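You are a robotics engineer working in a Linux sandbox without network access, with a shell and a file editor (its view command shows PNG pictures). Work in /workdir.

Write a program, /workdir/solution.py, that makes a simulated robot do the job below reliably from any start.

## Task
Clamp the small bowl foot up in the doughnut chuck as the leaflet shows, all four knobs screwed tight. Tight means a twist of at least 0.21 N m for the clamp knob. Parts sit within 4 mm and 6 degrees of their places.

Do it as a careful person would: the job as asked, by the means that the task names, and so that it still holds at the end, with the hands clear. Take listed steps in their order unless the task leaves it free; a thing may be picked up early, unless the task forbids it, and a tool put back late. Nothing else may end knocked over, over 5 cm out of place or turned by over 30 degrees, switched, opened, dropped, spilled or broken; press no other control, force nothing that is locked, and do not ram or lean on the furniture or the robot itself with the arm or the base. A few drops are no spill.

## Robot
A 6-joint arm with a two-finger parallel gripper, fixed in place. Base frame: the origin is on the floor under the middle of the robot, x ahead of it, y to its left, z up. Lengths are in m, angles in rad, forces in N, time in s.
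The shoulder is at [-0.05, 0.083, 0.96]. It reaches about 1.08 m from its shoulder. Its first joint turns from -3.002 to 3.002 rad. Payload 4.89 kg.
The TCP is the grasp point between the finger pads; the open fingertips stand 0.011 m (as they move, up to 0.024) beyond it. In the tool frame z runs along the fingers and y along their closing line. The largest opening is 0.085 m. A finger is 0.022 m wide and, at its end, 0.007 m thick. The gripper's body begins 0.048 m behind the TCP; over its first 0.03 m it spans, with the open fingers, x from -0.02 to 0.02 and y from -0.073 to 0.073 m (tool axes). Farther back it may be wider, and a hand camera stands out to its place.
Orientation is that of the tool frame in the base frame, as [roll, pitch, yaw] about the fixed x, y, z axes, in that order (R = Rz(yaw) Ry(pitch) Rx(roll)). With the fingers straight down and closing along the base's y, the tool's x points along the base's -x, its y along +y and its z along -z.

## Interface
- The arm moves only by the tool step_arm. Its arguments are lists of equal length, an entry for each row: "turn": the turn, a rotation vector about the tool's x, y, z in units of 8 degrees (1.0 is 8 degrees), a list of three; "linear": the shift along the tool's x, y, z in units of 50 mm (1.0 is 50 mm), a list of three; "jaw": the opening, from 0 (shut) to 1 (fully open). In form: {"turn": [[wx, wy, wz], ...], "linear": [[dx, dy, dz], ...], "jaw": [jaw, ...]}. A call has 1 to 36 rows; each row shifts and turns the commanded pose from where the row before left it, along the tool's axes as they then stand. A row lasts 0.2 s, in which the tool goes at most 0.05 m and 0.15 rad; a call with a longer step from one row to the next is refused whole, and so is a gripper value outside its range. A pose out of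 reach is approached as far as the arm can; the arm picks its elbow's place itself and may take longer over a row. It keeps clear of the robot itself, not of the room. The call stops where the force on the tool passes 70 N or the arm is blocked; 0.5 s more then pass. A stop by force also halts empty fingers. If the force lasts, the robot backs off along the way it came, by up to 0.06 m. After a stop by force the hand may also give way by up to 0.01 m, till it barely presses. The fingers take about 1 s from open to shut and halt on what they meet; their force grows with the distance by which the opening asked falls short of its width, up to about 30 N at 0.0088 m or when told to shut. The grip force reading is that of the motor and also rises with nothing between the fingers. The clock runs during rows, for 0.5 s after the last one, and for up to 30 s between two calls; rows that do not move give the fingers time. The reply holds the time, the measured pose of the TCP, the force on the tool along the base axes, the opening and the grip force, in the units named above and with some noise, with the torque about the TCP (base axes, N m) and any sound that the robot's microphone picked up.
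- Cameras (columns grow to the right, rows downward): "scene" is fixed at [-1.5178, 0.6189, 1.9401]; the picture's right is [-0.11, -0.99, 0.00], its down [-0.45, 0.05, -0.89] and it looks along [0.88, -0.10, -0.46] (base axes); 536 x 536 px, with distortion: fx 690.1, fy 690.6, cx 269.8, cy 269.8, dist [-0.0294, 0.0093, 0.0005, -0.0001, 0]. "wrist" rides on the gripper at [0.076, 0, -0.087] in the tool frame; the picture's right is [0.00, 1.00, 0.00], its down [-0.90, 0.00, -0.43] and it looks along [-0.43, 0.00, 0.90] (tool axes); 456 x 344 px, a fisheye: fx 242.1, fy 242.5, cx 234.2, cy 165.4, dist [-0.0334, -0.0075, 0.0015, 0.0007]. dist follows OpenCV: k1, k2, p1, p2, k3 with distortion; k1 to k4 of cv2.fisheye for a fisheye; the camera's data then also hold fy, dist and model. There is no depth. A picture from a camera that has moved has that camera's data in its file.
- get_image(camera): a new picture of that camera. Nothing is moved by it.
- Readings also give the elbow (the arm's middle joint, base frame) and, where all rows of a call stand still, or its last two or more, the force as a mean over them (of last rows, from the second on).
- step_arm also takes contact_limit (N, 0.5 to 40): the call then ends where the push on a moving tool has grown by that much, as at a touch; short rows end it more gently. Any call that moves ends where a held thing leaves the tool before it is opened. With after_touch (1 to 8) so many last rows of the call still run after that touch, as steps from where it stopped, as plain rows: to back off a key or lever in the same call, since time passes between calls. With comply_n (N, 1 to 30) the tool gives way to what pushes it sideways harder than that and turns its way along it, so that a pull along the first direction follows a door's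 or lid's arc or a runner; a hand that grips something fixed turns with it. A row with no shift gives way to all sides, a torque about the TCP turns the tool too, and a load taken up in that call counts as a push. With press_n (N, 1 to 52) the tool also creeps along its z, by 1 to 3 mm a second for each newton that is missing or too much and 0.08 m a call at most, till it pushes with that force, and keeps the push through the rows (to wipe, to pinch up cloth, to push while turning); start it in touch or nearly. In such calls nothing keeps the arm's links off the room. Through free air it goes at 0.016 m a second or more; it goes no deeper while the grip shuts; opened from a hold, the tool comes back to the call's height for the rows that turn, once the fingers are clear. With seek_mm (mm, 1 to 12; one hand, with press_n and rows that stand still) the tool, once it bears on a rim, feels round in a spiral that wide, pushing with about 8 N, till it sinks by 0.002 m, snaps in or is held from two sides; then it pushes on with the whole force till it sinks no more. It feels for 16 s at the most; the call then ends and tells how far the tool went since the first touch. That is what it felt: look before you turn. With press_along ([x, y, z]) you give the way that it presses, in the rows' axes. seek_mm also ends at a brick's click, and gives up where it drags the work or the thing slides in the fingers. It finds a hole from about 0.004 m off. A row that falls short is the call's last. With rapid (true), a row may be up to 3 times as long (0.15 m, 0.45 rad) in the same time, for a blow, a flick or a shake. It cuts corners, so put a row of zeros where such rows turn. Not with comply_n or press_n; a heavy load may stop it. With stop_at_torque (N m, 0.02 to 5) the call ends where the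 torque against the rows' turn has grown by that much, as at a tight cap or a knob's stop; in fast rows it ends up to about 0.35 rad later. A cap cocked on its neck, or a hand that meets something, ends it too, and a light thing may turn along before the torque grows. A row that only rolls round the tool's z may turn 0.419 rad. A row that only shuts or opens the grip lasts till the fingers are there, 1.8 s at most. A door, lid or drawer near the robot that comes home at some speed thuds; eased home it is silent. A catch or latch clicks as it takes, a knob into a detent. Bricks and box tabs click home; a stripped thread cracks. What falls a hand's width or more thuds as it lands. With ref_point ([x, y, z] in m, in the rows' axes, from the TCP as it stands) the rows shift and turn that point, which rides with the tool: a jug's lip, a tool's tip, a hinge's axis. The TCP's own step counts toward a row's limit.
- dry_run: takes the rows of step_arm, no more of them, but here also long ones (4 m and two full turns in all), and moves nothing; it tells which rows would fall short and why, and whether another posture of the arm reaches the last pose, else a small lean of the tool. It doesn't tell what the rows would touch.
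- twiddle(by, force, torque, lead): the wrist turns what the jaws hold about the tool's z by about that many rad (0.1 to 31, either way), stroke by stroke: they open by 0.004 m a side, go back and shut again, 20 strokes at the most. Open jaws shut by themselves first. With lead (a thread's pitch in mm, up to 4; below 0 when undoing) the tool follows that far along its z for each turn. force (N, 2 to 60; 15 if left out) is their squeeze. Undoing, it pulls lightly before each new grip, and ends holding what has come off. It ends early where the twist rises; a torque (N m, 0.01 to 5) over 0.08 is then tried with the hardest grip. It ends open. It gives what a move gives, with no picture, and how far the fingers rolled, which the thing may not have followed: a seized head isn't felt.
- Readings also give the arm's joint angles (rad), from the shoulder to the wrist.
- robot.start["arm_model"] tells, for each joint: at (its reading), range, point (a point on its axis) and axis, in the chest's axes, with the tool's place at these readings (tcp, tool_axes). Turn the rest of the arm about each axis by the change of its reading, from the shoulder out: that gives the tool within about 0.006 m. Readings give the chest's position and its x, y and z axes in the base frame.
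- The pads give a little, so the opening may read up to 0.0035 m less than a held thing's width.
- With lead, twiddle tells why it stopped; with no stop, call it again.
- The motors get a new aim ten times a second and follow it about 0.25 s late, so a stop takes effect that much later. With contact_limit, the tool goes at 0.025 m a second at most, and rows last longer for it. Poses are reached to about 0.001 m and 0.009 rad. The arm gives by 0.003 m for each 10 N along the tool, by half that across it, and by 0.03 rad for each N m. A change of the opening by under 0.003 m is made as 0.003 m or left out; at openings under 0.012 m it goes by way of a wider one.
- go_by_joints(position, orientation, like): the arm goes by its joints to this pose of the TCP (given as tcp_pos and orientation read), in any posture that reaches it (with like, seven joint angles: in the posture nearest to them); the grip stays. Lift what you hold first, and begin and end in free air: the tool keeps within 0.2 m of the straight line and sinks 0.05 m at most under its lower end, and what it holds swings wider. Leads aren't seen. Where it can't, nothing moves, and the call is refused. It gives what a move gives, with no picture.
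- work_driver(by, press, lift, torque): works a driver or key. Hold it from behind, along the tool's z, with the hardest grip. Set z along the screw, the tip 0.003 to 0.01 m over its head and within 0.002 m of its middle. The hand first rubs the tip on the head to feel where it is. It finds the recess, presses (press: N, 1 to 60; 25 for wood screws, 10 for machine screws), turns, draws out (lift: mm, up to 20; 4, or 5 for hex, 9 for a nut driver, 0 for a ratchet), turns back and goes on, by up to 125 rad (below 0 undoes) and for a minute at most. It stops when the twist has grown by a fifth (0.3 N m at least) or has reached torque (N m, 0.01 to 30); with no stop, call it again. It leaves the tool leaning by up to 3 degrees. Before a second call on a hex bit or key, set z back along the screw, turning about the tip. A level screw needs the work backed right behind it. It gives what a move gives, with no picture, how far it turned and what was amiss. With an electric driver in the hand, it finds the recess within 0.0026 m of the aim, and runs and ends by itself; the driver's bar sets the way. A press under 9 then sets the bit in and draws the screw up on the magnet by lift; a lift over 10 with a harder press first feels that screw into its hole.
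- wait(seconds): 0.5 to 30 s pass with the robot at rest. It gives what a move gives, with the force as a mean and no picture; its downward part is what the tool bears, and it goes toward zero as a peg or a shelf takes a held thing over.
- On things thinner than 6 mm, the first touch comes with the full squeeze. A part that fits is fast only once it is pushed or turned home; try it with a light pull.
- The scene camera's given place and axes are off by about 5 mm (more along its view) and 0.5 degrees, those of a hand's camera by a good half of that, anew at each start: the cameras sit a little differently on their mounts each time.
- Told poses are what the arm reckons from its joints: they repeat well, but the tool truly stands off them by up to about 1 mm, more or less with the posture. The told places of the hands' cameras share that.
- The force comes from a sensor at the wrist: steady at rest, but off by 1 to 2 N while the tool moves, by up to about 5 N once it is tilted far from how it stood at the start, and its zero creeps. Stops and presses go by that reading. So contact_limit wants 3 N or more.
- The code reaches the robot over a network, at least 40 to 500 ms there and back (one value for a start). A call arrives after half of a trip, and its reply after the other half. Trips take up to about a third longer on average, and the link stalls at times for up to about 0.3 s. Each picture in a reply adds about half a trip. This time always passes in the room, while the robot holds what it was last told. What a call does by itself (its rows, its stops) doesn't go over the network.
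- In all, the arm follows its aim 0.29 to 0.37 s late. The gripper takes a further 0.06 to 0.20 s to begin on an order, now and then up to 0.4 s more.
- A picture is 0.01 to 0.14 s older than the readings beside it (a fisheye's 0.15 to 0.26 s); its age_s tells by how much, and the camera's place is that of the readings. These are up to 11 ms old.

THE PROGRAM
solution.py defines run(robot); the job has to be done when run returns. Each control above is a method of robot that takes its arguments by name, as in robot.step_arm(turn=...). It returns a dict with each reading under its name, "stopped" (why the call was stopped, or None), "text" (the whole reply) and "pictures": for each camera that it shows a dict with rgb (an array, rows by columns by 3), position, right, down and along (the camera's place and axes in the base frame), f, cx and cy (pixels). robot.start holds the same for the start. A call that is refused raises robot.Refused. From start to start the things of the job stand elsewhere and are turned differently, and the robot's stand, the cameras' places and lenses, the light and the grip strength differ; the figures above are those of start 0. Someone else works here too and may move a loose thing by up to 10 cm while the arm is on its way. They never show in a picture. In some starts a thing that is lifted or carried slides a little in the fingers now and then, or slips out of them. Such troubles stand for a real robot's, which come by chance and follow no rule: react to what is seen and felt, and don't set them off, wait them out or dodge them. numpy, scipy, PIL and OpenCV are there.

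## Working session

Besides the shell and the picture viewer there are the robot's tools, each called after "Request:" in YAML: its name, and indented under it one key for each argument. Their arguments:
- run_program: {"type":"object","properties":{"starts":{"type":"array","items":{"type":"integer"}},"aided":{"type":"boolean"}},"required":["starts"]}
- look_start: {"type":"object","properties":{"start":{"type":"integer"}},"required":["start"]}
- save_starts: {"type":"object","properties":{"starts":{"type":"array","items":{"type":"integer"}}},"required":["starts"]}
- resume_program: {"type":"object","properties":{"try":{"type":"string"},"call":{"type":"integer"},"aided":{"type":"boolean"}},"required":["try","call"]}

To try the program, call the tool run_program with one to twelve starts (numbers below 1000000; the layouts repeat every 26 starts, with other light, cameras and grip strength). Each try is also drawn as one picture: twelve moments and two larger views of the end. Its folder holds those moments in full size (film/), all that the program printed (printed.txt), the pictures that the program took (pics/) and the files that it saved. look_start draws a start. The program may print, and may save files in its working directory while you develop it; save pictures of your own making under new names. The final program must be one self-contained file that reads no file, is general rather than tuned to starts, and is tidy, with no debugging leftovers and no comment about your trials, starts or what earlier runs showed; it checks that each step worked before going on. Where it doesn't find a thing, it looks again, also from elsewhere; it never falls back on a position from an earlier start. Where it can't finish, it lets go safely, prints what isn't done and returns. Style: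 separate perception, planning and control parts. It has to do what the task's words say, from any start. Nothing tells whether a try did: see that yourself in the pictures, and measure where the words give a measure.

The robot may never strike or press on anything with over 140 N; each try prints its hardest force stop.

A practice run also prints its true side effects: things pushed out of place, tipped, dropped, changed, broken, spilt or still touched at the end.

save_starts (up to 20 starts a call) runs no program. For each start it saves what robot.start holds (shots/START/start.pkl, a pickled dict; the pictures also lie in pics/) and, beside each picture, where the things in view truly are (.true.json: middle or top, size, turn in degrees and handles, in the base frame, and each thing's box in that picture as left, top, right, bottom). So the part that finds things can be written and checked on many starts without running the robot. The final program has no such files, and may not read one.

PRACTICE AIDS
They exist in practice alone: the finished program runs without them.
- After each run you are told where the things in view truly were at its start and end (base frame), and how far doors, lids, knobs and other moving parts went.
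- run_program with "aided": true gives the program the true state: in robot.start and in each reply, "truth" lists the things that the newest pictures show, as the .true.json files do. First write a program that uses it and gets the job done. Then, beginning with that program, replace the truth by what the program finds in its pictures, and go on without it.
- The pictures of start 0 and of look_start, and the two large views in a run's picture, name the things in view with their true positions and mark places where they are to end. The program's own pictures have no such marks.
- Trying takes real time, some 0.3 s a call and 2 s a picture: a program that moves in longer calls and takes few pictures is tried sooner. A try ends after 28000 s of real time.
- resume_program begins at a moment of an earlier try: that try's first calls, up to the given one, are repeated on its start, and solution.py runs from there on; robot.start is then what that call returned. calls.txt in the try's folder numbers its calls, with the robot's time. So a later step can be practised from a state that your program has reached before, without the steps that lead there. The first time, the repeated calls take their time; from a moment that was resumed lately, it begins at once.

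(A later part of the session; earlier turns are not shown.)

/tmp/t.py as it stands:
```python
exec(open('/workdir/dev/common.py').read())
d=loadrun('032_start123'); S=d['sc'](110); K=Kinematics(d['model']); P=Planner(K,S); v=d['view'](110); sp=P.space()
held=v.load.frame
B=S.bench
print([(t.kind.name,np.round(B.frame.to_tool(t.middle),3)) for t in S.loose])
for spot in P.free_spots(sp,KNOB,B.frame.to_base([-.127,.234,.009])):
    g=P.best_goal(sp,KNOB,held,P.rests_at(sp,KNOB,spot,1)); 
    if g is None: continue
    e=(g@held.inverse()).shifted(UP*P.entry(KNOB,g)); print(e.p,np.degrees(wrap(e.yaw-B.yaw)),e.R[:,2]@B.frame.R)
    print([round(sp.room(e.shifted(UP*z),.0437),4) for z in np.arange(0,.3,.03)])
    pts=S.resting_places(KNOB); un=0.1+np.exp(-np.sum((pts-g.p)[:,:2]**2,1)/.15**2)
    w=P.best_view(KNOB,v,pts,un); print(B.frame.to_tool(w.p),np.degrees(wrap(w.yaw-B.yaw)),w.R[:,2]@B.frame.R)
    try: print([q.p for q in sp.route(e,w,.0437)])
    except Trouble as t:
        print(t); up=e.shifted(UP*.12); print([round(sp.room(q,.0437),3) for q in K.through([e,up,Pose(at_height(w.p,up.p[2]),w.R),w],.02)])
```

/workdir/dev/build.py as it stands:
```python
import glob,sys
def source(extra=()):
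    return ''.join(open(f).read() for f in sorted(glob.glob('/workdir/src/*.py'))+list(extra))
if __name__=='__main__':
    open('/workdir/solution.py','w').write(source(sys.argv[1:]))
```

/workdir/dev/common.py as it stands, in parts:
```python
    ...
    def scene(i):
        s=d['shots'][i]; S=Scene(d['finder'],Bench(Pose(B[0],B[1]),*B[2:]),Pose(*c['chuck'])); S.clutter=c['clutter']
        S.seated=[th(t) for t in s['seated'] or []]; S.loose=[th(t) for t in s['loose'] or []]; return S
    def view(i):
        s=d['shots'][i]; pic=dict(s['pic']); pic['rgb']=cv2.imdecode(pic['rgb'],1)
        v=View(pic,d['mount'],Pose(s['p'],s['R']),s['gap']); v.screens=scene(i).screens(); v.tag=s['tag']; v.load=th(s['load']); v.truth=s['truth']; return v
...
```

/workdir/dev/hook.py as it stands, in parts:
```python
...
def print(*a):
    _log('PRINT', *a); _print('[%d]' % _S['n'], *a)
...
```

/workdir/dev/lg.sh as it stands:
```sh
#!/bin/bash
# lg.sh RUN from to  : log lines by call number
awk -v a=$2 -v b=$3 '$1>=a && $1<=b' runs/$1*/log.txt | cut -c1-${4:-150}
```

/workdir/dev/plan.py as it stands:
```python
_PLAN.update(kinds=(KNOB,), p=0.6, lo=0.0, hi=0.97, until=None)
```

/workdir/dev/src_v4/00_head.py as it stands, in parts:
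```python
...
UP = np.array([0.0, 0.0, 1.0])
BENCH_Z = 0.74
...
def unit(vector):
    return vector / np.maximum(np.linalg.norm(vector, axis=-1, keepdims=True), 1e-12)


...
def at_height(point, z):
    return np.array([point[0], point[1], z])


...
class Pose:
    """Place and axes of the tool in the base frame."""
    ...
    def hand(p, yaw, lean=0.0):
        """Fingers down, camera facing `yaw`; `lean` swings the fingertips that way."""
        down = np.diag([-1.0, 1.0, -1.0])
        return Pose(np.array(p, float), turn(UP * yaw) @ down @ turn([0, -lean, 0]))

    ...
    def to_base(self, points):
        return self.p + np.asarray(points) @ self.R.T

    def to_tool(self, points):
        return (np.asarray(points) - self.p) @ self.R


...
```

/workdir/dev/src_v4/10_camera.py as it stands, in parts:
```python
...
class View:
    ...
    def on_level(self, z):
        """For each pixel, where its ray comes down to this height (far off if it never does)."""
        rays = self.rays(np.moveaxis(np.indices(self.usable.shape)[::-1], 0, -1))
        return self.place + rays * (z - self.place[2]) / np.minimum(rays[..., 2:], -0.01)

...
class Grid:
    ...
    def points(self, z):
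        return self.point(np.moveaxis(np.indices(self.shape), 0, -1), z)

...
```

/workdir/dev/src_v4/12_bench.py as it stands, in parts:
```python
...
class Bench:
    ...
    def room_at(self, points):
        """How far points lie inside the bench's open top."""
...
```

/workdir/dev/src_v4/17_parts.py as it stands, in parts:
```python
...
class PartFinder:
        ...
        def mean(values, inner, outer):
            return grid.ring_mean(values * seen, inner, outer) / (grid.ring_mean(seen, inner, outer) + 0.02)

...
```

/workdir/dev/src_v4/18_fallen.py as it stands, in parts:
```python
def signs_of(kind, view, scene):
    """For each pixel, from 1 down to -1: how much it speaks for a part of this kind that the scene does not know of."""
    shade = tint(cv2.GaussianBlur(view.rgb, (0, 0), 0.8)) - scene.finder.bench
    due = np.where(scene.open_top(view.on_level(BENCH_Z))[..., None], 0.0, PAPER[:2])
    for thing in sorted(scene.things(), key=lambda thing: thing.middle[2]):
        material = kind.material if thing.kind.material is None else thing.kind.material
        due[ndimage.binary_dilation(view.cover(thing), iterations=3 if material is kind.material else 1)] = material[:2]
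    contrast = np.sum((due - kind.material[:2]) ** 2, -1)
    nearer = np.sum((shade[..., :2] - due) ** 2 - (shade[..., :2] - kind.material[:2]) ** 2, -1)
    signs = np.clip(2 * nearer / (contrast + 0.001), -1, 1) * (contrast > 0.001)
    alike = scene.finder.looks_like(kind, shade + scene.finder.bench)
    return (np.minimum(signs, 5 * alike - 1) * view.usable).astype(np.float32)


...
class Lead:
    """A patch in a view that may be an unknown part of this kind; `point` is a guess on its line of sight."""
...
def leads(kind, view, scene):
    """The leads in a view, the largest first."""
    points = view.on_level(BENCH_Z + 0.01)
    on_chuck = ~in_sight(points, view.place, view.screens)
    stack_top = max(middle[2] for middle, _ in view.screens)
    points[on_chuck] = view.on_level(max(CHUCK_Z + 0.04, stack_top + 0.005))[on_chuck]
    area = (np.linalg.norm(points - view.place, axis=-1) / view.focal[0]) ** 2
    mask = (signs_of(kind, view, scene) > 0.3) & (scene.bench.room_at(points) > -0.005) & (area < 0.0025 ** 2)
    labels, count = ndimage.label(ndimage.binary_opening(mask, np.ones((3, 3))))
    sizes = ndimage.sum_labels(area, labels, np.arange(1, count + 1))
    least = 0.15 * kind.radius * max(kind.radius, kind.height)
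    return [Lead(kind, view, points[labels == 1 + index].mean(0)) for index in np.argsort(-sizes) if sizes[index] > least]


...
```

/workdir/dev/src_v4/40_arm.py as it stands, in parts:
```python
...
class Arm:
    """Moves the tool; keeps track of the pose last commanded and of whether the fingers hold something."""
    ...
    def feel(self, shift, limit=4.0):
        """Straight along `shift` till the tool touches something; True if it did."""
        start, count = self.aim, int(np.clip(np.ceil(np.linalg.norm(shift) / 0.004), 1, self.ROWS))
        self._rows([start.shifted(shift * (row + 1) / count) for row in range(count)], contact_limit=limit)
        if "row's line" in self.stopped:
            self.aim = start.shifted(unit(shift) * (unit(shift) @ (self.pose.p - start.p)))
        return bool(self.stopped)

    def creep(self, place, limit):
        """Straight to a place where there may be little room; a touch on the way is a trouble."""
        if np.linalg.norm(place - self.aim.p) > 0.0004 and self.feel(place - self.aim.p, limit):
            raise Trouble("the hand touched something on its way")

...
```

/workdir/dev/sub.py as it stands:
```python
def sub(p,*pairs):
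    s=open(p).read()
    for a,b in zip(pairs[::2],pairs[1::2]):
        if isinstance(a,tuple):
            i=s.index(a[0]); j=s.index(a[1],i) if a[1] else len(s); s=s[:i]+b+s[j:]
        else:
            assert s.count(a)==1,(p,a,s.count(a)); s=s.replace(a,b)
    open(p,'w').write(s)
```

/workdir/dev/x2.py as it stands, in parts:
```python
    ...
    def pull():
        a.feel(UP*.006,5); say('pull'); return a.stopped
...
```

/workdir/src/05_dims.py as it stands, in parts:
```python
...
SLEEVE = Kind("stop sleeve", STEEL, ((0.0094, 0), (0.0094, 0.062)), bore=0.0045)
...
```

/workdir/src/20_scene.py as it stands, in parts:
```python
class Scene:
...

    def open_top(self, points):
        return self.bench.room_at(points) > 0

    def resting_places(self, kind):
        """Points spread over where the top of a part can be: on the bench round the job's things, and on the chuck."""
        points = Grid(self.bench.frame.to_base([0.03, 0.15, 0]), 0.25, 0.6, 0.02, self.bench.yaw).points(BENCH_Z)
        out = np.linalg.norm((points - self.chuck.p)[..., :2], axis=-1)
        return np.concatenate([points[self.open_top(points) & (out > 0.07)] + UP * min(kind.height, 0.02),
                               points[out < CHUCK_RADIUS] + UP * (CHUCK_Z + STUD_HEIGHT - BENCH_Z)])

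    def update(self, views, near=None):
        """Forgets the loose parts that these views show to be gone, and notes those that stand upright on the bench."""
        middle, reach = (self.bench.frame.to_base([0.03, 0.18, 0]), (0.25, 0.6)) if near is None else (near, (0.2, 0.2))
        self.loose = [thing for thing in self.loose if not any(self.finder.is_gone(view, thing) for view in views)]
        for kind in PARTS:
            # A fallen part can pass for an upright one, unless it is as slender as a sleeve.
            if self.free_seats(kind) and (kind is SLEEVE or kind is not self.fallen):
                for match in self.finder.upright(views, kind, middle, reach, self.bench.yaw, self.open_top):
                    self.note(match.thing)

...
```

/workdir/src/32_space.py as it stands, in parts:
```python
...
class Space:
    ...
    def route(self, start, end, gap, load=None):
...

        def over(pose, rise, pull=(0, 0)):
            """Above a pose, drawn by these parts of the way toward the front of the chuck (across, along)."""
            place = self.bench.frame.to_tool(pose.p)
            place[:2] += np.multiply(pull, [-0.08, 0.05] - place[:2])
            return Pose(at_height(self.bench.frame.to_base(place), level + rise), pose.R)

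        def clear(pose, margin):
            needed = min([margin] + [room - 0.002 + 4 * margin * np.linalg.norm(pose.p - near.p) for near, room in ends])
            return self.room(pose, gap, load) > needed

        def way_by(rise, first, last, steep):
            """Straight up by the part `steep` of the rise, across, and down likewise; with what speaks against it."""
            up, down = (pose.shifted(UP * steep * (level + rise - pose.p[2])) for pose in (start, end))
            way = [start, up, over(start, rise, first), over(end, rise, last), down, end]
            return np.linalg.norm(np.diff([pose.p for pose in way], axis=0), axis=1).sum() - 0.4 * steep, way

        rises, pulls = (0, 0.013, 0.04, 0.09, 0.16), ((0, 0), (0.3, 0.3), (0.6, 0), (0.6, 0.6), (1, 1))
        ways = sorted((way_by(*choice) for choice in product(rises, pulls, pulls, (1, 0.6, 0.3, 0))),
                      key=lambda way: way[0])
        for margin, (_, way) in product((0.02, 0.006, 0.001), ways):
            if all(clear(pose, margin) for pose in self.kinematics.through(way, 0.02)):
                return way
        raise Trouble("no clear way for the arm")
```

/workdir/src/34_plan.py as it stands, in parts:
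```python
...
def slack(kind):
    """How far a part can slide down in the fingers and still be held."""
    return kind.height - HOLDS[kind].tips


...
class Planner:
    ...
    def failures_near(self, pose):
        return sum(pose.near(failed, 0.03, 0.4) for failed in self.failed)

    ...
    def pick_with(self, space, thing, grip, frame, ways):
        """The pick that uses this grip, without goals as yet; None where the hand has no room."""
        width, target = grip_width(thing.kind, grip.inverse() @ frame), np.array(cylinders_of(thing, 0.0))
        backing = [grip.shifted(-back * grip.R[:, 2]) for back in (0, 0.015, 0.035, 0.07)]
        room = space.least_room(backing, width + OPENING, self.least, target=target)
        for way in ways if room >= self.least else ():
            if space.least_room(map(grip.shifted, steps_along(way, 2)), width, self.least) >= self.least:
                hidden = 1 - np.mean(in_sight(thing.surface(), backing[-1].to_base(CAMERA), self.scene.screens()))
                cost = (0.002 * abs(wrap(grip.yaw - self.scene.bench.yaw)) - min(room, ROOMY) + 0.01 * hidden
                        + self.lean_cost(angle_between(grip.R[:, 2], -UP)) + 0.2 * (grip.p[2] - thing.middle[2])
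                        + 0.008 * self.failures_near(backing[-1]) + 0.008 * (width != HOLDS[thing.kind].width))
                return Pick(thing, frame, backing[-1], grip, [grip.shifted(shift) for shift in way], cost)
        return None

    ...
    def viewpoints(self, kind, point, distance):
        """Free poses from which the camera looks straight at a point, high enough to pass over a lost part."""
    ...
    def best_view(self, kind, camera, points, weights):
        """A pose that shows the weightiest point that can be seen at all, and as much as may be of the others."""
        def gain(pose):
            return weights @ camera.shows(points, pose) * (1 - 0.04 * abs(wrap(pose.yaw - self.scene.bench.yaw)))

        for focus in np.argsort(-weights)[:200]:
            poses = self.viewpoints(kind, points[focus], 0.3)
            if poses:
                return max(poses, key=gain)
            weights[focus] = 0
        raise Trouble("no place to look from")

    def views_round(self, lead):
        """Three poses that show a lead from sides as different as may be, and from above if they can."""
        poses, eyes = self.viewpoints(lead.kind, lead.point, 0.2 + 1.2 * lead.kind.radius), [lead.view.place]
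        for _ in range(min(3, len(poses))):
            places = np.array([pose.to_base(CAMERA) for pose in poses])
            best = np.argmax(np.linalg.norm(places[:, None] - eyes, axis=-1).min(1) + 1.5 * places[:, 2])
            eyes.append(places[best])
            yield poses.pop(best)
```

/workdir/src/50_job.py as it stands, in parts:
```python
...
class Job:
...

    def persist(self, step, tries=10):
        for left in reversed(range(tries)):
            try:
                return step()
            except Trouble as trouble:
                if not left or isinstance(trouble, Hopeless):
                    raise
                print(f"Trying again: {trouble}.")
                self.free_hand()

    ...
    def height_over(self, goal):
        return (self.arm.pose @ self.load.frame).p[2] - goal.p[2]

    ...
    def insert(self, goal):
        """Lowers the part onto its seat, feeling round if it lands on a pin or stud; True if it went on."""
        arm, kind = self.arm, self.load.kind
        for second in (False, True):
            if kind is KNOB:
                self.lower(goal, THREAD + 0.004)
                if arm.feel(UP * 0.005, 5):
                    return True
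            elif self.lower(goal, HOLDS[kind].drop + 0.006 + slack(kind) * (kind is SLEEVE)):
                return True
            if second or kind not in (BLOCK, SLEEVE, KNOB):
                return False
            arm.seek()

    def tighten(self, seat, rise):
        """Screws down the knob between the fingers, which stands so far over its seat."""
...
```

```bash
cd /workdir && export OMP_NUM_THREADS=1 OPENBLAS_NUM_THREADS=1 && cat > /tmp/e.py <<'EOF'
exec(open('dev/sub.py').read())
sub('src/32_space.py',
("        def over(pose, rise, pull", "        def clear("),
'''        def over(pose, rise, pull):
            """Above a pose, drawn toward the front of the chuck by parts of the way (across, along), or hanging plumb."""
            place = self.bench.frame.to_tool(pose.p)
            place[:2] += np.multiply(pull[:2], [-0.08, 0.05] - place[:2])
            place = at_height(self.bench.frame.to_base(place), level + rise)
            return Pose.hand(place, pose.yaw) if pull[2] else Pose(place, pose.R)

''',
"""            return np.linalg.norm(np.diff([pose.p for pose in way], axis=0), axis=1).sum() - 0.4 * steep, way
""",
"""            length = np.linalg.norm(np.diff([pose.p for pose in way], axis=0), axis=1).sum()
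            return length - 0.4 * steep + 0.15 * (first[2] + last[2]), way
""",
"""        rises, pulls = (0, 0.013, 0.04, 0.09, 0.16), ((0, 0), (0.3, 0.3), (0.6, 0), (0.6, 0.6), (1, 1))
""",
"""        rises = (0, 0.013, 0.04, 0.09, 0.16)
        pulls = ((0, 0, False), (0.3, 0.3, False), (0.6, 0, False), (0.6, 0.6, False), (0, 0, True), (1, 1, True))
""")
sub('src/34_plan.py', "0.008 * self.failures_near(backing[-1])", "0.02 * self.failures_near(backing[-1])",
"self.viewpoints(kind, points[focus], 0.3)", "self.viewpoints(kind, points[focus], max(0.3, 0.26 + kind.radius))",
"0.2 + 1.2 * lead.kind.radius", "0.2 + 1.5 * lead.kind.radius")
sub('src/18_fallen.py',
"""(scene.bench.room_at(points) > -0.005) & (area""", """scene.in_work_area(points, 0.005) & (area""",
"""    return [Lead(kind, view, points[labels == 1 + index].mean(0)) for index in np.argsort(-sizes) if sizes[index] > least]
""",
"""    middles = [np.argwhere(labels == 1 + index).mean(0).astype(int) for index in np.argsort(-sizes) if sizes[index] > least]
    return [Lead(kind, view, points[row, column]) for row, column in middles]
""",
"scene.open_top(view.on_level(BENCH_Z))[..., None]", "scene.bench.room_at(view.on_level(BENCH_Z))[..., None] > 0")
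sub('src/20_scene.py',
("    def open_top(", "    def resting_places"),
'''    def in_work_area(self, points, margin=0.0):
        """Which points lie over the bench's open top, and not as far along it as the things of other jobs."""
        return (self.bench.room_at(points) > -margin) & (self.bench.frame.to_tool(points)[..., 1] < 0.77)

''',
"self.open_top(points) &", "self.in_work_area(points) &", "self.bench.yaw, self.open_top)", "self.bench.yaw, self.in_work_area)")
EOF
python3 /tmp/e.py; grep -n open_top src/*.py; python3 /tmp/t.py | cut -c1-250 | head -5
cat > /tmp/probe.py <<'EOF'

def run(robot):
    arm = Arm(robot, None); arm.jaw = 0.0
    print(arm.pose.p)
    out = np.array([-1.0, 0, 0])
    r = arm.feel(0.001*UP + 0.0015*out, 15); print(r, arm.pose.p, robot.wait(seconds=0.5)['ft_force'])
    r = arm.feel(-UP*0.014, 6); print(r, arm.pose.p, robot.wait(seconds=0.5)['ft_force'])
    robot.get_image(camera='wrist')
EOF
python3 dev/build.py /tmp/probe.py
```

```text
[('clamp knob', array([-0.05 ,  0.211,  0.009])), ('clamp knob', array([ 0.115, -0.274,  0.009])), ('clamp knob', array([-0.065,  0.954,  0.015]))]
[0.3938 0.5861 0.7966] -0.07484760039778648 [-0.8202 -0.0012 -0.572 ]
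[np.float64(0.0349), np.float64(0.0538), np.float64(0.0649), -0.01, -0.01, -0.01, -0.01, -0.01, -0.01, -0.01]
[-0.0864  0.2851  0.2084] 126.05071492878112 [ 0.1456 -0.2    -0.9689]
[array([0.3938, 0.5861, 0.7966]), array([0.3938, 0.5861, 0.8421]), array([0.3938, 0.5861, 0.9484]), array([0.3939, 0.5864, 0.9484]), array([0.3939, 0.5864, 0.9484]), array([0.3939, 0.5864, 0.9484])]
```

Request:
resume_program:
  try: "032_start118"
  call: 155
  aided: true

```text
start 118: the program ran to its end; ended at 413 s after 5 calls; force stops 0; side effects: chuck sleeve is still touched; picture: runs/033_start118/film.png
truly, at the start (base frame, m): centring block middle [0.685, 0.333, 0.76], turned 70.0 degrees; rim pad middle [0.337, 0.803, 0.744], turned 34.0 degrees; small tenoned bowl middle [0.632, 0.184, 0.77], turned -45.0 degrees; cork collar middle [0.223, 0.675, 0.744], turned 96.0 degrees; clamp ring middle [0.379, 0.548, 0.746], turned -41.0 degrees; stop sleeve middle [0.871, 0.235, 0.771], turned 173.0 degrees; stop sleeve middle [0.787, 0.303, 0.771], turned -10.0 degrees; stop sleeve middle [0.528, 0.256, 0.771], turned 34.0 degrees; stop sleeve middle [0.773, 0.23, 0.771], turned -31.0 degrees; clamp knob middle [0.337, 0.375, 0.749], turned -111.0 degrees; clamp knob middle [0.45, 0.299, 0.749], turned -40.0 degrees; clamp knob middle [0.203, 0.515, 0.749], turned -107.0 degrees; clamp knob middle [0.164, 0.79, 0.749], turned 105.0 degrees; doughnut chuck leaflet middle [0.668, 0.586, 0.887], turned -45.0 degrees
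truly, at the end (base frame, m): rim pad middle [0.549, 0.411, 0.8], turned 34.0 degrees; small tenoned bowl middle [0.55, 0.412, 0.834], turned -45.0 degrees; cork collar middle [0.551, 0.412, 0.854], turned 97.0 degrees; clamp ring middle [0.379, 0.548, 0.746], turned -41.0 degrees; stop sleeve middle [0.871, 0.235, 0.771], turned 173.0 degrees; stop sleeve middle [0.55, 0.333, 0.827], turned 20.0 degrees; stop sleeve middle [0.55, 0.491, 0.827], turned 49.0 degrees; stop sleeve middle [0.47, 0.412, 0.827], turned -31.0 degrees; clamp knob middle [0.337, 0.375, 0.749], turned -111.0 degrees; clamp knob middle [0.45, 0.299, 0.749], turned -40.0 degrees; clamp knob middle [0.203, 0.515, 0.749], turned -107.0 degrees; clamp knob middle [0.164, 0.79, 0.749], turned 105.0 degrees; doughnut chuck leaflet middle [0.668, 0.586, 0.887], turned -45.0 degrees
[0.4651 0.4072 0.8568]
False [0.4637 0.4073 0.8577] [1.4, -1.3, -0.2]
True [0.4637 0.4074 0.8487] [0.7, 0.5, 1.1]
```

```bash
cd /workdir && cat > /tmp/e.py <<'EOF'
exec(open('dev/sub.py').read())
sub('src/50_job.py',
"""slack(kind) * (kind is SLEEVE)):
                return True
""",
"""slack(kind) * (kind is SLEEVE)):
                if kind is SLEEVE and self.height_over(goal) > 0.003:
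                    # It may stand on the rim pad's edge; drawn outward against its stud, it goes by.
                    arm.creep(arm.aim.p + 0.001 * UP + 0.0015 * unit(goal.p - self.scene.chuck.p), 15)
                    arm.feel(-0.014 * UP, 6)
                return True
""", "def persist(self, step, tries=10)", "def persist(self, step, tries=12)")
EOF
python3 /tmp/e.py; dev/lg.sh 032_start118 91 112 | cut -c1-170 | grep -v "  step.*F \[.*\]    $"; dev/lg.sh 032_start157 170 180 | cut -c1-200; dev/lg.sh 032_start141 92 100 | cut -c1-200;  dev/lg.sh 032_start156 26 35 | cut -c1-200
```

```text
 91  213.6 LOOK 25 check_load
 91  213.6 HELD cork collar moved [-0.   0.2 -0. ] hits 53 share 0.72 tilt 0.1 yaw 0.0 fit-true [ 1.  -0.2 -0.4] tilt 0 yaw 96.0
 93  218.0    step 13 {'contact_limit': 4} [0.5271 0.4345 0.8873] gap 0.0000 F [ 0.3  0.  -0.2] in row 12: the held thing left the tool; the commanded
 93  218.0 PRINT Trying again: the part left the fingers.
 96  223.9 LOOK 26 search
 98  232.1 LOOK 27 search
101  242.5 LOOK 28 search
103  248.0 LOOK 29 search
103  248.0 LEAD cork collar [-0.012 -0.001  0.123] 4
103  248.0 TRACES hits 179 share 0.53 tilt 4.9 yaw 162.0 fit-true [1.  0.9 1.2] tilt 0 yaw 97.0 [ 0.002 -0.     0.115] fill 0.79
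103  248.0 PRINT Trying again: the hand has no room to take the cork collar.
105  263.4 LOOK 30 search
107  271.6 LOOK 31 search
110  282.0 LOOK 32 search
112  287.5 LOOK 33 search
112  287.5 LEAD cork collar [-0.014 -0.002  0.127] 4
112  287.5 TRACES hits 178 share 0.63 tilt 1.0 yaw 169.6 fit-true [ 1.   0.3 -0.8] tilt 0 yaw 97.0 [ 0.001 -0.     0.113] fill 0.72
112  287.5 TAKE stop sleeve [-0.126 -0.093  0.031] tilt 0 lean 0 yaw -0 seats True cost -0.0055
170  470.3    step 3  [0.7467 0.4396 0.8445] gap 0.0308 F [-0.6  0.5  0.9]    
171  477.7    step 32 {'contact_limit': 10} [0.7477 0.4392 0.9705] gap 0.0308 F [-0.7  0.5  0.1]    
171  477.7 TAKE clamp ring [0.037 0.224 0.006] tilt 0 lean 0 yaw -0 seats True cost -0.0067
172  486.0    step 33  [0.4794 0.6744 0.831 ] gap 0.0308 F [-0.5 -0.2 -0.2]    
173  488.2    step 3  [0.4794 0.6744 0.8312] gap 0.0724 F [-0.4 -0.2  0. ]    
174  488.2 LOOK 38 take
174  488.2 ADJ [-0.9  0.1  0. ] fit-true [ 1.  -0.1  0. ] tilt 0 yaw -45.0
175  490.9    step 3  [0.4785 0.6744 0.8324] gap 0.0724 F [-0.2  0.  -0.3]    
176  495.6    step 18 {'contact_limit': 6} [0.4786 0.6746 0.7689] gap 0.0724 F [-0.5  0.   0.8] in row 18: the force on the tool changed by as much as
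177  498.2    step 8  [0.4784 0.6747 0.8321] gap 0.0724 F [-0.5  0.  -0.8]    
177  498.2 PRINT Trying again: the hand touched something on its way.
178  503.2    step 19  [0.5409 0.4564 1.0394] gap 0.0724 F [-0.6  0.5 -0.6]    
179  505.2    step 3  [0.5407 0.4566 1.0392] gap 0.0851 F [-0.1  0.4 -0.4]    
180  505.2 LOOK 39 search
180  505.2 LEAD clamp ring [0.025 0.269 0.01 ] 1
180  505.2 TRACES hits 124 share 0.71 tilt 0.0 yaw -1.7 fit-true [ 1.6 -0.5  0. ] tilt 0 yaw -46.0 [0.032 0.276 0.006] fill 0.32
180  505.2 TAKE clamp ring [0.032 0.276 0.006] tilt 0 lean 0 yaw -1 seats True cost -0.0066
 92  235.2    step 3  [ 0.5956 -0.1319  0.8391] gap 0.0347 F [0.1 0.2 0.2]    
 93  235.2 LOOK 26 take
 93  235.2 ADJ [0.3 0.5 0. ] fit-true [0. 1. 0.] tilt 0 yaw 155.0
 94  236.9    step 3  [ 0.5966 -0.1315  0.8388] gap 0.0347 F [ 0.4  0.5 -0.2]    
 95  241.2    step 18 {'contact_limit': 6} [ 0.5974 -0.1315  0.7688] gap 0.0347 F [-0.1  0.2  0.2]    
 96  243.1    step 3  [ 0.5973 -0.1315  0.7688] gap 0.0000 F [-0.1  0.2  0.2]    
 97  244.9    step 3  [ 0.5971 -0.1314  0.7688] gap 0.0347 F [-0.1  0.4 -0.6]    
 98  247.2    step 8  [ 0.5966 -0.1312  0.8385] gap 0.0347 F [ 0.   0.1 -0.5]    
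 98  247.2 PRINT Trying again: the fingers shut to 0 mm instead of 23 mm.
 99  254.3    step 32  [ 0.6064 -0.1648  0.928 ] gap 0.0347 F [ 0.   0.4 -0.2]    
100  256.4    step 3  [ 0.6064 -0.1647  0.928 ] gap 0.0848 F [ 0.1  0.4 -0.6]    
 26   85.1    step 22  [0.6034 0.2992 0.8382] gap 0.0851 F [-0.5 -0.6  1. ]    
 27   87.2    step 3  [0.6033 0.2992 0.8382] gap 0.0436 F [0.  0.2 0.5]    
 28   87.2 LOOK 12 take
 28   87.2 ADJ [-0.1  2.1  0. ] fit-true [ 0.6 -0.   0. ] tilt 0 yaw -152.0
 29   89.7    step 3  [0.6028 0.3005 0.8382] gap 0.0436 F [ 0.2 -0.3  0.2]    
 30   94.3    step 18 {'contact_limit': 6} [0.6034 0.3015 0.768 ] gap 0.0436 F [-0.3 -0.1  0.3]    
 31   96.6    step 3  [0.6033 0.3015 0.7682] gap 0.0000 F [-0.1  0.1  0.3]    
 32   99.2    step 3  [0.6032 0.3013 0.7681] gap 0.0436 F [-0.2  0.1  0.1]    
 33  101.8    step 8  [0.6035 0.3008 0.8377] gap 0.0436 F [-0.4  0.4  0. ]    
 33  101.8 PRINT Trying again: the fingers shut to 0 mm instead of 32 mm.
 34  109.6    step 34  [0.5998 0.2961 0.9484] gap 0.0436 F [-1.  -0.5  1.3]    
 35  111.8    step 3  [0.5998 0.2961 0.9483] gap 0.0851 F [-0.5  0.3  1.4]    
```

```bash
cd /workdir && echo "_PLAN.update(kinds=(SLEEVE,RING), p=0.5, lo=0.0, hi=0.97, until=KNOB)" > dev/plan.py && python3 dev/build.py dev/hook.py dev/drop.py dev/plan.py
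```

```text
(no output)
```

Request:
run_program:
  starts: [137,149,158,159,160,161,162,163]
  aided: true

```text
start 137: the program ran to its end; ended at 591 s after 221 calls; force stops 0; side effects: none; picture: runs/034_start137/film.png
truly, at the start (base frame, m): centring block middle [0.646, 0.321, 0.76], turned 163.0 degrees; rim pad middle [0.327, 0.699, 0.744], turned 134.0 degrees; small tenoned bowl middle [0.527, 0.205, 0.77], turned 111.0 degrees; cork collar middle [0.236, 0.85, 0.744], turned -141.0 degrees; clamp ring middle [0.416, 0.513, 0.746], turned -36.0 degrees; stop sleeve middle [0.841, 0.264, 0.771], turned 54.0 degrees; stop sleeve middle [0.651, 0.168, 0.771], turned -46.0 degrees; stop sleeve middle [0.847, 0.443, 0.771], turned -151.0 degrees; stop sleeve middle [0.719, 0.116, 0.771], turned 46.0 degrees; clamp knob middle [0.257, 0.613, 0.749], turned 173.0 degrees; clamp knob middle [0.046, 0.708, 0.749], turned -29.0 degrees; clamp knob middle [0.277, 0.451, 0.749], turned -45.0 degrees; clamp knob middle [0.463, 0.318, 0.749], turned 53.0 degrees
truly, at the end (base frame, m): rim pad middle [0.55, 0.412, 0.8], turned 134.0 degrees; small tenoned bowl middle [0.551, 0.412, 0.834], turned 111.0 degrees; cork collar middle [0.551, 0.412, 0.854], turned -141.0 degrees; clamp ring middle [0.55, 0.413, 0.864], turned -135.0 degrees; stop sleeve middle [0.551, 0.333, 0.827], turned 144.0 degrees; stop sleeve middle [0.551, 0.491, 0.827], turned -121.0 degrees; stop sleeve middle [0.472, 0.412, 0.827], turned 75.0 degrees; clamp knob middle [0.257, 0.613, 0.749], turned 173.0 degrees; clamp knob middle [0.046, 0.708, 0.749], turned -29.0 degrees; clamp knob middle [0.277, 0.451, 0.749], turned -45.0 degrees; clamp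 knob middle [0.721, 0.222, 0.749], turned 53.0 degrees; doughnut chuck leaflet middle [0.613, 0.628, 0.887], turned -46.0 degrees
[189] Trying again: injected slip of clamp ring.
[220] Stopped: END OF TEST. Not done: clamp knob.
calls 221 pics 53 cpu 43

start 149: the program ran to its end; ended at 3670 s after 1043 calls; force stops 0; side effects: chuck sleeve on the floor; picture: runs/034_start149/film.png
truly, at the start (base frame, m): centring block middle [0.792, 0.198, 0.76], turned -156.0 degrees; rim pad middle [0.392, 0.878, 0.744], turned 108.0 degrees; small tenoned bowl middle [0.662, 0.277, 0.77], turned 130.0 degrees; cork collar middle [0.321, 0.693, 0.744], turned -65.0 degrees; clamp ring middle [0.553, 0.578, 0.746], turned -57.0 degrees; stop sleeve middle [0.875, 0.289, 0.771], turned 16.0 degrees; stop sleeve middle [0.95, 0.357, 0.771], turned 76.0 degrees; stop sleeve middle [0.805, 0.438, 0.771], turned 112.0 degrees; clamp knob middle [0.514, 0.392, 0.749], turned 173.0 degrees; clamp knob middle [0.412, 0.505, 0.749], turned -54.0 degrees; clamp knob middle [0.569, 0.364, 0.749], turned -158.0 degrees; clamp knob middle [0.407, 0.636, 0.749], turned 127.0 degrees
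truly, at the end (base frame, m): rim pad middle [0.656, 0.446, 0.8], turned 122.0 degrees; small tenoned bowl middle [0.656, 0.447, 0.834], turned 130.0 degrees; cork collar middle [0.656, 0.448, 0.854], turned -65.0 degrees; clamp ring middle [0.553, 0.578, 0.746], turned -57.0 degrees; stop sleeve middle [0.577, 0.446, 0.827], turned 16.0 degrees; stop sleeve middle [0.656, 0.369, 0.827], turned 90.0 degrees; clamp knob middle [0.514, 0.392, 0.749], turned 173.0 degrees; clamp knob middle [0.412, 0.505, 0.749], turned -54.0 degrees; clamp knob middle [0.774, 0.33, 0.749], turned -143.0 degrees; clamp knob middle [0.407, 0.636, 0.749], turned 127.0 degrees; doughnut chuck leaflet middle [0.764, 0.626, 0.887], turned -45.0 degrees
[156] Trying again: injected slip of stop sleeve.
[187] Trying again: injected slip of stop sleeve.
[201] Trying again: injected slip of stop sleeve.
[262] Trying again: injected slip of stop sleeve.
[361] Trying again: the hand has no room to take the stop sleeve.
[464] Trying again: the hand touched something on its way.
[575] Trying again: the hand has no room to take the stop sleeve.
[677] Trying again: the hand has no room to take the stop sleeve.
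[789] Trying again: the hand has no room to take the stop sleeve.
[885] Trying again: the hand has no room to take the stop sleeve.
[984] Trying again: the hand has no room to take the stop sleeve.
[1042] Stopped: the fingers shut to 0 mm instead of 19 mm. Not done: stop sleeve, clamp ring, clamp knob.
calls 1043 pics 416 cpu 799

start 158: the program ran to its end; ended at 921 s after 322 calls; force stops 0; side effects: none; picture: runs/034_start158/film.png
truly, at the start (base frame, m): centring block middle [0.692, 0.331, 0.76], turned -42.0 degrees; rim pad middle [0.252, 0.806, 0.744], turned -51.0 degrees; small tenoned bowl middle [0.545, 0.266, 0.77], turned 160.0 degrees; cork collar middle [0.12, 0.702, 0.744], turned 25.0 degrees; clamp ring middle [0.42, 0.5, 0.746], turned -133.0 degrees; stop sleeve middle [0.66, 0.12, 0.771], turned 128.0 degrees; stop sleeve middle [0.657, 0.21, 0.771], turned 172.0 degrees; stop sleeve middle [0.76, 0.282, 0.771], turned 163.0 degrees; stop sleeve middle [0.62, 0.182, 0.771], turned -173.0 degrees; clamp knob middle [0.247, 0.612, 0.749], turned -161.0 degrees; clamp knob middle [0.395, 0.326, 0.749], turned -104.0 degrees; clamp knob middle [0.315, 0.642, 0.749], turned 86.0 degrees; clamp knob middle [0.337, 0.386, 0.749], turned 123.0 degrees; shaft guide middle [0.055, 0.786, 0.744], turned -45.0 degrees
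truly, at the end (base frame, m): rim pad middle [0.549, 0.412, 0.8], turned -50.0 degrees; small tenoned bowl middle [0.551, 0.411, 0.834], turned 160.0 degrees; cork collar middle [0.551, 0.411, 0.854], turned 27.0 degrees; clamp ring middle [0.55, 0.412, 0.864], turned -135.0 degrees; stop sleeve middle [0.471, 0.411, 0.827], turned 149.0 degrees; stop sleeve middle [0.55, 0.333, 0.827], turned -56.0 degrees; stop sleeve middle [0.55, 0.49, 0.827], turned 108.0 degrees; clamp knob middle [0.247, 0.612, 0.749], turned -161.0 degrees; clamp knob middle [0.395, 0.326, 0.749], turned -104.0 degrees; clamp knob middle [0.315, 0.642, 0.749], turned 86.0 degrees; clamp knob middle [0.337, 0.386, 0.749], turned 123.0 degrees; doughnut chuck leaflet middle [0.678, 0.564, 0.887], turned -45.0 degrees
[110] Trying again: injected slip of stop sleeve.
[149] Trying again: injected slip of stop sleeve.
[183] Trying again: injected slip of stop sleeve.
[247] Trying again: injected slip of stop sleeve.
[321] Stopped: END OF TEST. Not done: clamp knob.
calls 322 pics 81 cpu 91

start 159: the program ran to its end; ended at 568 s after 226 calls; force stops 0; side effects: none; picture: runs/034_start159/film.png
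truly, at the start (base frame, m): centring block middle [0.727, 0.332, 0.76], turned -48.0 degrees; rim pad middle [0.343, 0.801, 0.744], turned -88.0 degrees; small tenoned bowl middle [0.659, 0.195, 0.77], turned -44.0 degrees; cork collar middle [0.131, 0.639, 0.744], turned 146.0 degrees; clamp ring middle [0.424, 0.554, 0.746], turned -56.0 degrees; stop sleeve middle [0.847, 0.236, 0.771], turned -14.0 degrees; stop sleeve middle [0.741, 0.092, 0.771], turned -82.0 degrees; stop sleeve middle [0.601, 0.294, 0.771], turned -96.0 degrees; stop sleeve middle [0.647, 0.466, 0.771], turned -58.0 degrees; clamp knob middle [0.507, 0.261, 0.749], turned 65.0 degrees; clamp knob middle [0.28, 0.616, 0.749], turned 132.0 degrees; clamp knob middle [0.165, 0.778, 0.749], turned 175.0 degrees; clamp knob middle [0.24, 0.665, 0.749], turned -48.0 degrees
truly, at the end (base frame, m): rim pad middle [0.55, 0.412, 0.8], turned -88.0 degrees; small tenoned bowl middle [0.551, 0.412, 0.834], turned -44.0 degrees; cork collar middle [0.551, 0.412, 0.854], turned 145.0 degrees; clamp ring middle [0.55, 0.412, 0.864], turned -45.0 degrees; stop sleeve middle [0.471, 0.412, 0.827], turned 20.0 degrees; stop sleeve middle [0.55, 0.332, 0.827], turned -7.0 degrees; stop sleeve middle [0.55, 0.49, 0.827], turned 17.0 degrees; clamp knob middle [0.507, 0.261, 0.749], turned 65.0 degrees; clamp knob middle [0.28, 0.616, 0.749], turned 132.0 degrees; clamp knob middle [0.165, 0.778, 0.749], turned 175.0 degrees; clamp knob middle [0.24, 0.665, 0.749], turned -48.0 degrees; doughnut chuck leaflet middle [0.658, 0.59, 0.887], turned -45.0 degrees
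[47] Trying again: the fingers shut to 0 mm instead of 19 mm.
[116] Trying again: injected slip of stop sleeve.
[144] Trying again: injected slip of stop sleeve.
[158] Trying again: injected slip of stop sleeve.
[225] Stopped: END OF TEST. Not done: clamp knob.
calls 226 pics 53 cpu 44

start 160: the program ran to its end; ended at 985 s after 337 calls; force stops 0; side effects: none; picture: runs/034_start160/film.png
truly, at the start (base frame, m): centring block middle [0.875, 0.386, 0.76], turned -39.0 degrees; rim pad middle [0.425, 0.838, 0.744], turned 129.0 degrees; small tenoned bowl middle [0.776, 0.289, 0.77], turned -62.0 degrees; cork collar middle [0.308, 0.685, 0.744], turned -157.0 degrees; clamp ring middle [0.584, 0.636, 0.746], turned -46.0 degrees; stop sleeve middle [1.002, 0.398, 0.771], turned -24.0 degrees; stop sleeve middle [0.663, 0.267, 0.771], turned 54.0 degrees; stop sleeve middle [0.629, 0.497, 0.771], turned -5.0 degrees; stop sleeve middle [0.904, 0.254, 0.771], turned -135.0 degrees; clamp knob middle [0.536, 0.501, 0.749], turned -134.0 degrees; clamp knob middle [0.605, 0.414, 0.749], turned 26.0 degrees; clamp knob middle [0.429, 0.606, 0.749], turned -19.0 degrees; clamp knob middle [0.478, 0.72, 0.749], turned 125.0 degrees; shaft guide middle [0.232, 0.822, 0.744], turned -45.0 degrees
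truly, at the end (base frame, m): rim pad middle [0.726, 0.447, 0.8], turned 131.0 degrees; small tenoned bowl middle [0.727, 0.447, 0.834], turned -62.0 degrees; cork collar middle [0.727, 0.446, 0.854], turned -158.0 degrees; clamp ring middle [0.728, 0.446, 0.865], turned -45.0 degrees; stop sleeve middle [0.727, 0.369, 0.827], turned 145.0 degrees; stop sleeve middle [0.648, 0.448, 0.827], turned -136.0 degrees; clamp knob middle [0.536, 0.501, 0.749], turned -134.0 degrees; clamp knob middle [0.578, 0.445, 0.749], turned 40.0 degrees; clamp knob middle [0.429, 0.606, 0.749], turned -19.0 degrees; clamp knob middle [0.478, 0.72, 0.749], turned 125.0 degrees; doughnut chuck leaflet middle [0.835, 0.625, 0.887], turned -45.0 degrees
[53] Trying again: the part left the fingers.
[104] Trying again: the fingers shut to 0 mm instead of 23 mm.
[154] Trying again: injected slip of stop sleeve.
[182] Trying again: injected slip of stop sleeve.
[196] Trying again: injected slip of stop sleeve.
[219] Trying again: the hand has no room to take the stop sleeve.
[254] Trying again: injected slip of stop sleeve.
[336] Stopped: END OF TEST. Not done: clamp knob.
calls 337 pics 85 cpu 112

start 161: the program ran to its end; ended at 736 s after 274 calls; force stops 0; side effects: none; picture: runs/034_start161/film.png
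truly, at the start (base frame, m): centring block middle [0.881, 0.229, 0.76], turned 118.0 degrees; rim pad middle [0.439, 0.748, 0.744], turned -158.0 degrees; small tenoned bowl middle [0.713, 0.163, 0.77], turned -152.0 degrees; cork collar middle [0.286, 0.634, 0.744], turned -152.0 degrees; clamp ring middle [0.533, 0.534, 0.746], turned -44.0 degrees; stop sleeve middle [0.8, 0.066, 0.771], turned -168.0 degrees; stop sleeve middle [0.844, 0.315, 0.771], turned -35.0 degrees; stop sleeve middle [1.056, 0.304, 0.771], turned -158.0 degrees; stop sleeve middle [0.829, 0.019, 0.771], turned -86.0 degrees; clamp knob middle [0.354, 0.545, 0.749], turned 151.0 degrees; clamp knob middle [0.547, 0.354, 0.749], turned 47.0 degrees; clamp knob middle [0.429, 0.395, 0.749], turned 167.0 degrees; clamp knob middle [0.395, 0.486, 0.749], turned -27.0 degrees
truly, at the end (base frame, m): rim pad middle [0.692, 0.341, 0.8], turned -159.0 degrees; small tenoned bowl middle [0.693, 0.341, 0.834], turned -152.0 degrees; cork collar middle [0.693, 0.34, 0.854], turned -153.0 degrees; clamp ring middle [0.692, 0.34, 0.864], turned 45.0 degrees; stop sleeve middle [0.692, 0.262, 0.827], turned 177.0 degrees; stop sleeve middle [0.612, 0.34, 0.827], turned -85.0 degrees; stop sleeve middle [0.692, 0.42, 0.827], turned 84.0 degrees; clamp knob middle [0.354, 0.545, 0.749], turned 151.0 degrees; clamp knob middle [0.533, 0.372, 0.749], turned 62.0 degrees; clamp knob middle [0.429, 0.395, 0.749], turned 167.0 degrees; clamp knob middle [0.395, 0.486, 0.749], turned -27.0 degrees; doughnut chuck leaflet middle [0.801, 0.522, 0.887], turned -46.0 degrees
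[171] Trying again: injected slip of stop sleeve.
[216] Trying again: injected slip of stop sleeve.
[246] Trying again: injected slip of clamp ring.
[273] Stopped: END OF TEST. Not done: clamp knob.
calls 274 pics 73 cpu 81

start 162: the program ran to its end; ended at 729 s after 269 calls; force stops 0; side effects: none; picture: runs/034_start162/film.png
truly, at the start (base frame, m): centring block middle [0.802, 0.089, 0.76], turned 135.0 degrees; rim pad middle [0.316, 0.746, 0.744], turned 159.0 degrees; small tenoned bowl middle [0.707, 0.205, 0.77], turned -100.0 degrees; cork collar middle [0.225, 0.596, 0.744], turned 46.0 degrees; clamp ring middle [0.486, 0.525, 0.746], turned -45.0 degrees; stop sleeve middle [0.852, 0.167, 0.771], turned -72.0 degrees; stop sleeve middle [0.519, 0.242, 0.771], turned -109.0 degrees; stop sleeve middle [0.838, 0.246, 0.771], turned -92.0 degrees; stop sleeve middle [0.929, 0.161, 0.771], turned 154.0 degrees; clamp knob middle [0.373, 0.374, 0.749], turned 113.0 degrees; clamp knob middle [0.473, 0.276, 0.749], turned 51.0 degrees; clamp knob middle [0.5, 0.338, 0.749], turned -127.0 degrees; clamp knob middle [0.346, 0.434, 0.749], turned 46.0 degrees
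truly, at the end (base frame, m): rim pad middle [0.622, 0.341, 0.8], turned 156.0 degrees; small tenoned bowl middle [0.621, 0.342, 0.834], turned -100.0 degrees; cork collar middle [0.62, 0.342, 0.854], turned 45.0 degrees; clamp ring middle [0.621, 0.341, 0.865], turned -45.0 degrees; stop sleeve middle [0.543, 0.341, 0.827], turned -87.0 degrees; stop sleeve middle [0.621, 0.262, 0.827], turned 38.0 degrees; stop sleeve middle [0.621, 0.419, 0.827], turned -77.0 degrees; clamp knob middle [0.373, 0.374, 0.749], turned 113.0 degrees; clamp knob middle [0.473, 0.276, 0.749], turned 51.0 degrees; clamp knob middle [0.45, 0.359, 0.749], turned -78.0 degrees; clamp knob middle [0.346, 0.434, 0.749], turned 46.0 degrees; doughnut chuck leaflet middle [0.729, 0.519, 0.887], turned -45.0 degrees
[65] Trying again: the part left the fingers.
[141] Trying again: injected slip of stop sleeve.
[191] Trying again: injected slip of stop sleeve.
[268] Stopped: END OF TEST. Not done: clamp knob.
calls 269 pics 66 cpu 75

start 163: the program ran to its end; ended at 1690 s after 531 calls; force stops 0; side effects: none; picture: runs/034_start163/film.png
truly, at the start (base frame, m): centring block middle [0.646, 0.321, 0.76], turned 163.0 degrees; rim pad middle [0.327, 0.699, 0.744], turned 134.0 degrees; small tenoned bowl middle [0.527, 0.205, 0.77], turned 111.0 degrees; cork collar middle [0.236, 0.85, 0.744], turned -141.0 degrees; clamp ring middle [0.416, 0.513, 0.746], turned -36.0 degrees; stop sleeve middle [0.841, 0.264, 0.771], turned 54.0 degrees; stop sleeve middle [0.651, 0.168, 0.771], turned -46.0 degrees; stop sleeve middle [0.719, 0.116, 0.771], turned 46.0 degrees; clamp knob middle [0.257, 0.613, 0.749], turned 173.0 degrees; clamp knob middle [0.046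, 0.708, 0.749], turned -29.0 degrees; clamp knob middle [0.277, 0.451, 0.749], turned -45.0 degrees; clamp knob middle [0.463, 0.318, 0.749], turned 53.0 degrees; shaft guide middle [0.055, 0.786, 0.744], turned -45.0 degrees; mill barrel middle [0.144, 0.903, 0.775], turned -45.0 degrees; mill spring middle [-0.008, 0.808, 0.748], turned -45.0 degrees; brass spacer middle [0.062, 0.864, 0.744], turned -45.0 degrees
truly, at the end (base frame, m): rim pad middle [0.549, 0.412, 0.8], turned 134.0 degrees; small tenoned bowl middle [0.55, 0.412, 0.834], turned 111.0 degrees; cork collar middle [0.549, 0.412, 0.854], turned -143.0 degrees; clamp ring middle [0.416, 0.513, 0.746], turned -36.0 degrees; stop sleeve middle [0.551, 0.333, 0.827], turned 144.0 degrees; stop sleeve middle [0.758, 0.085, 0.749], turned 107.0 degrees; stop sleeve middle [0.471, 0.412, 0.827], turned 74.0 degrees; clamp knob middle [0.257, 0.613, 0.749], turned 173.0 degrees; clamp knob middle [0.046, 0.708, 0.749], turned -29.0 degrees; clamp knob middle [0.277, 0.451, 0.749], turned -45.0 degrees; clamp knob middle [0.703, 0.214, 0.749], turned 52.0 degrees; doughnut chuck leaflet middle [0.619, 0.632, 0.887], turned -45.0 degrees
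[133] Trying again: injected slip of stop sleeve.
[178] Trying again: injected slip of stop sleeve.
[219] Trying again: injected slip of stop sleeve.
[358] Trying again: injected slip of stop sleeve.
[404] Trying again: the fingers shut to 0 mm instead of 19 mm.
[416] Trying again: the fingers shut to 0 mm instead of 19 mm.
[530] Stopped: a stop sleeve is nowhere to be seen. Not done: stop sleeve, clamp ring, clamp knob.
calls 531 pics 182 cpu 219
```

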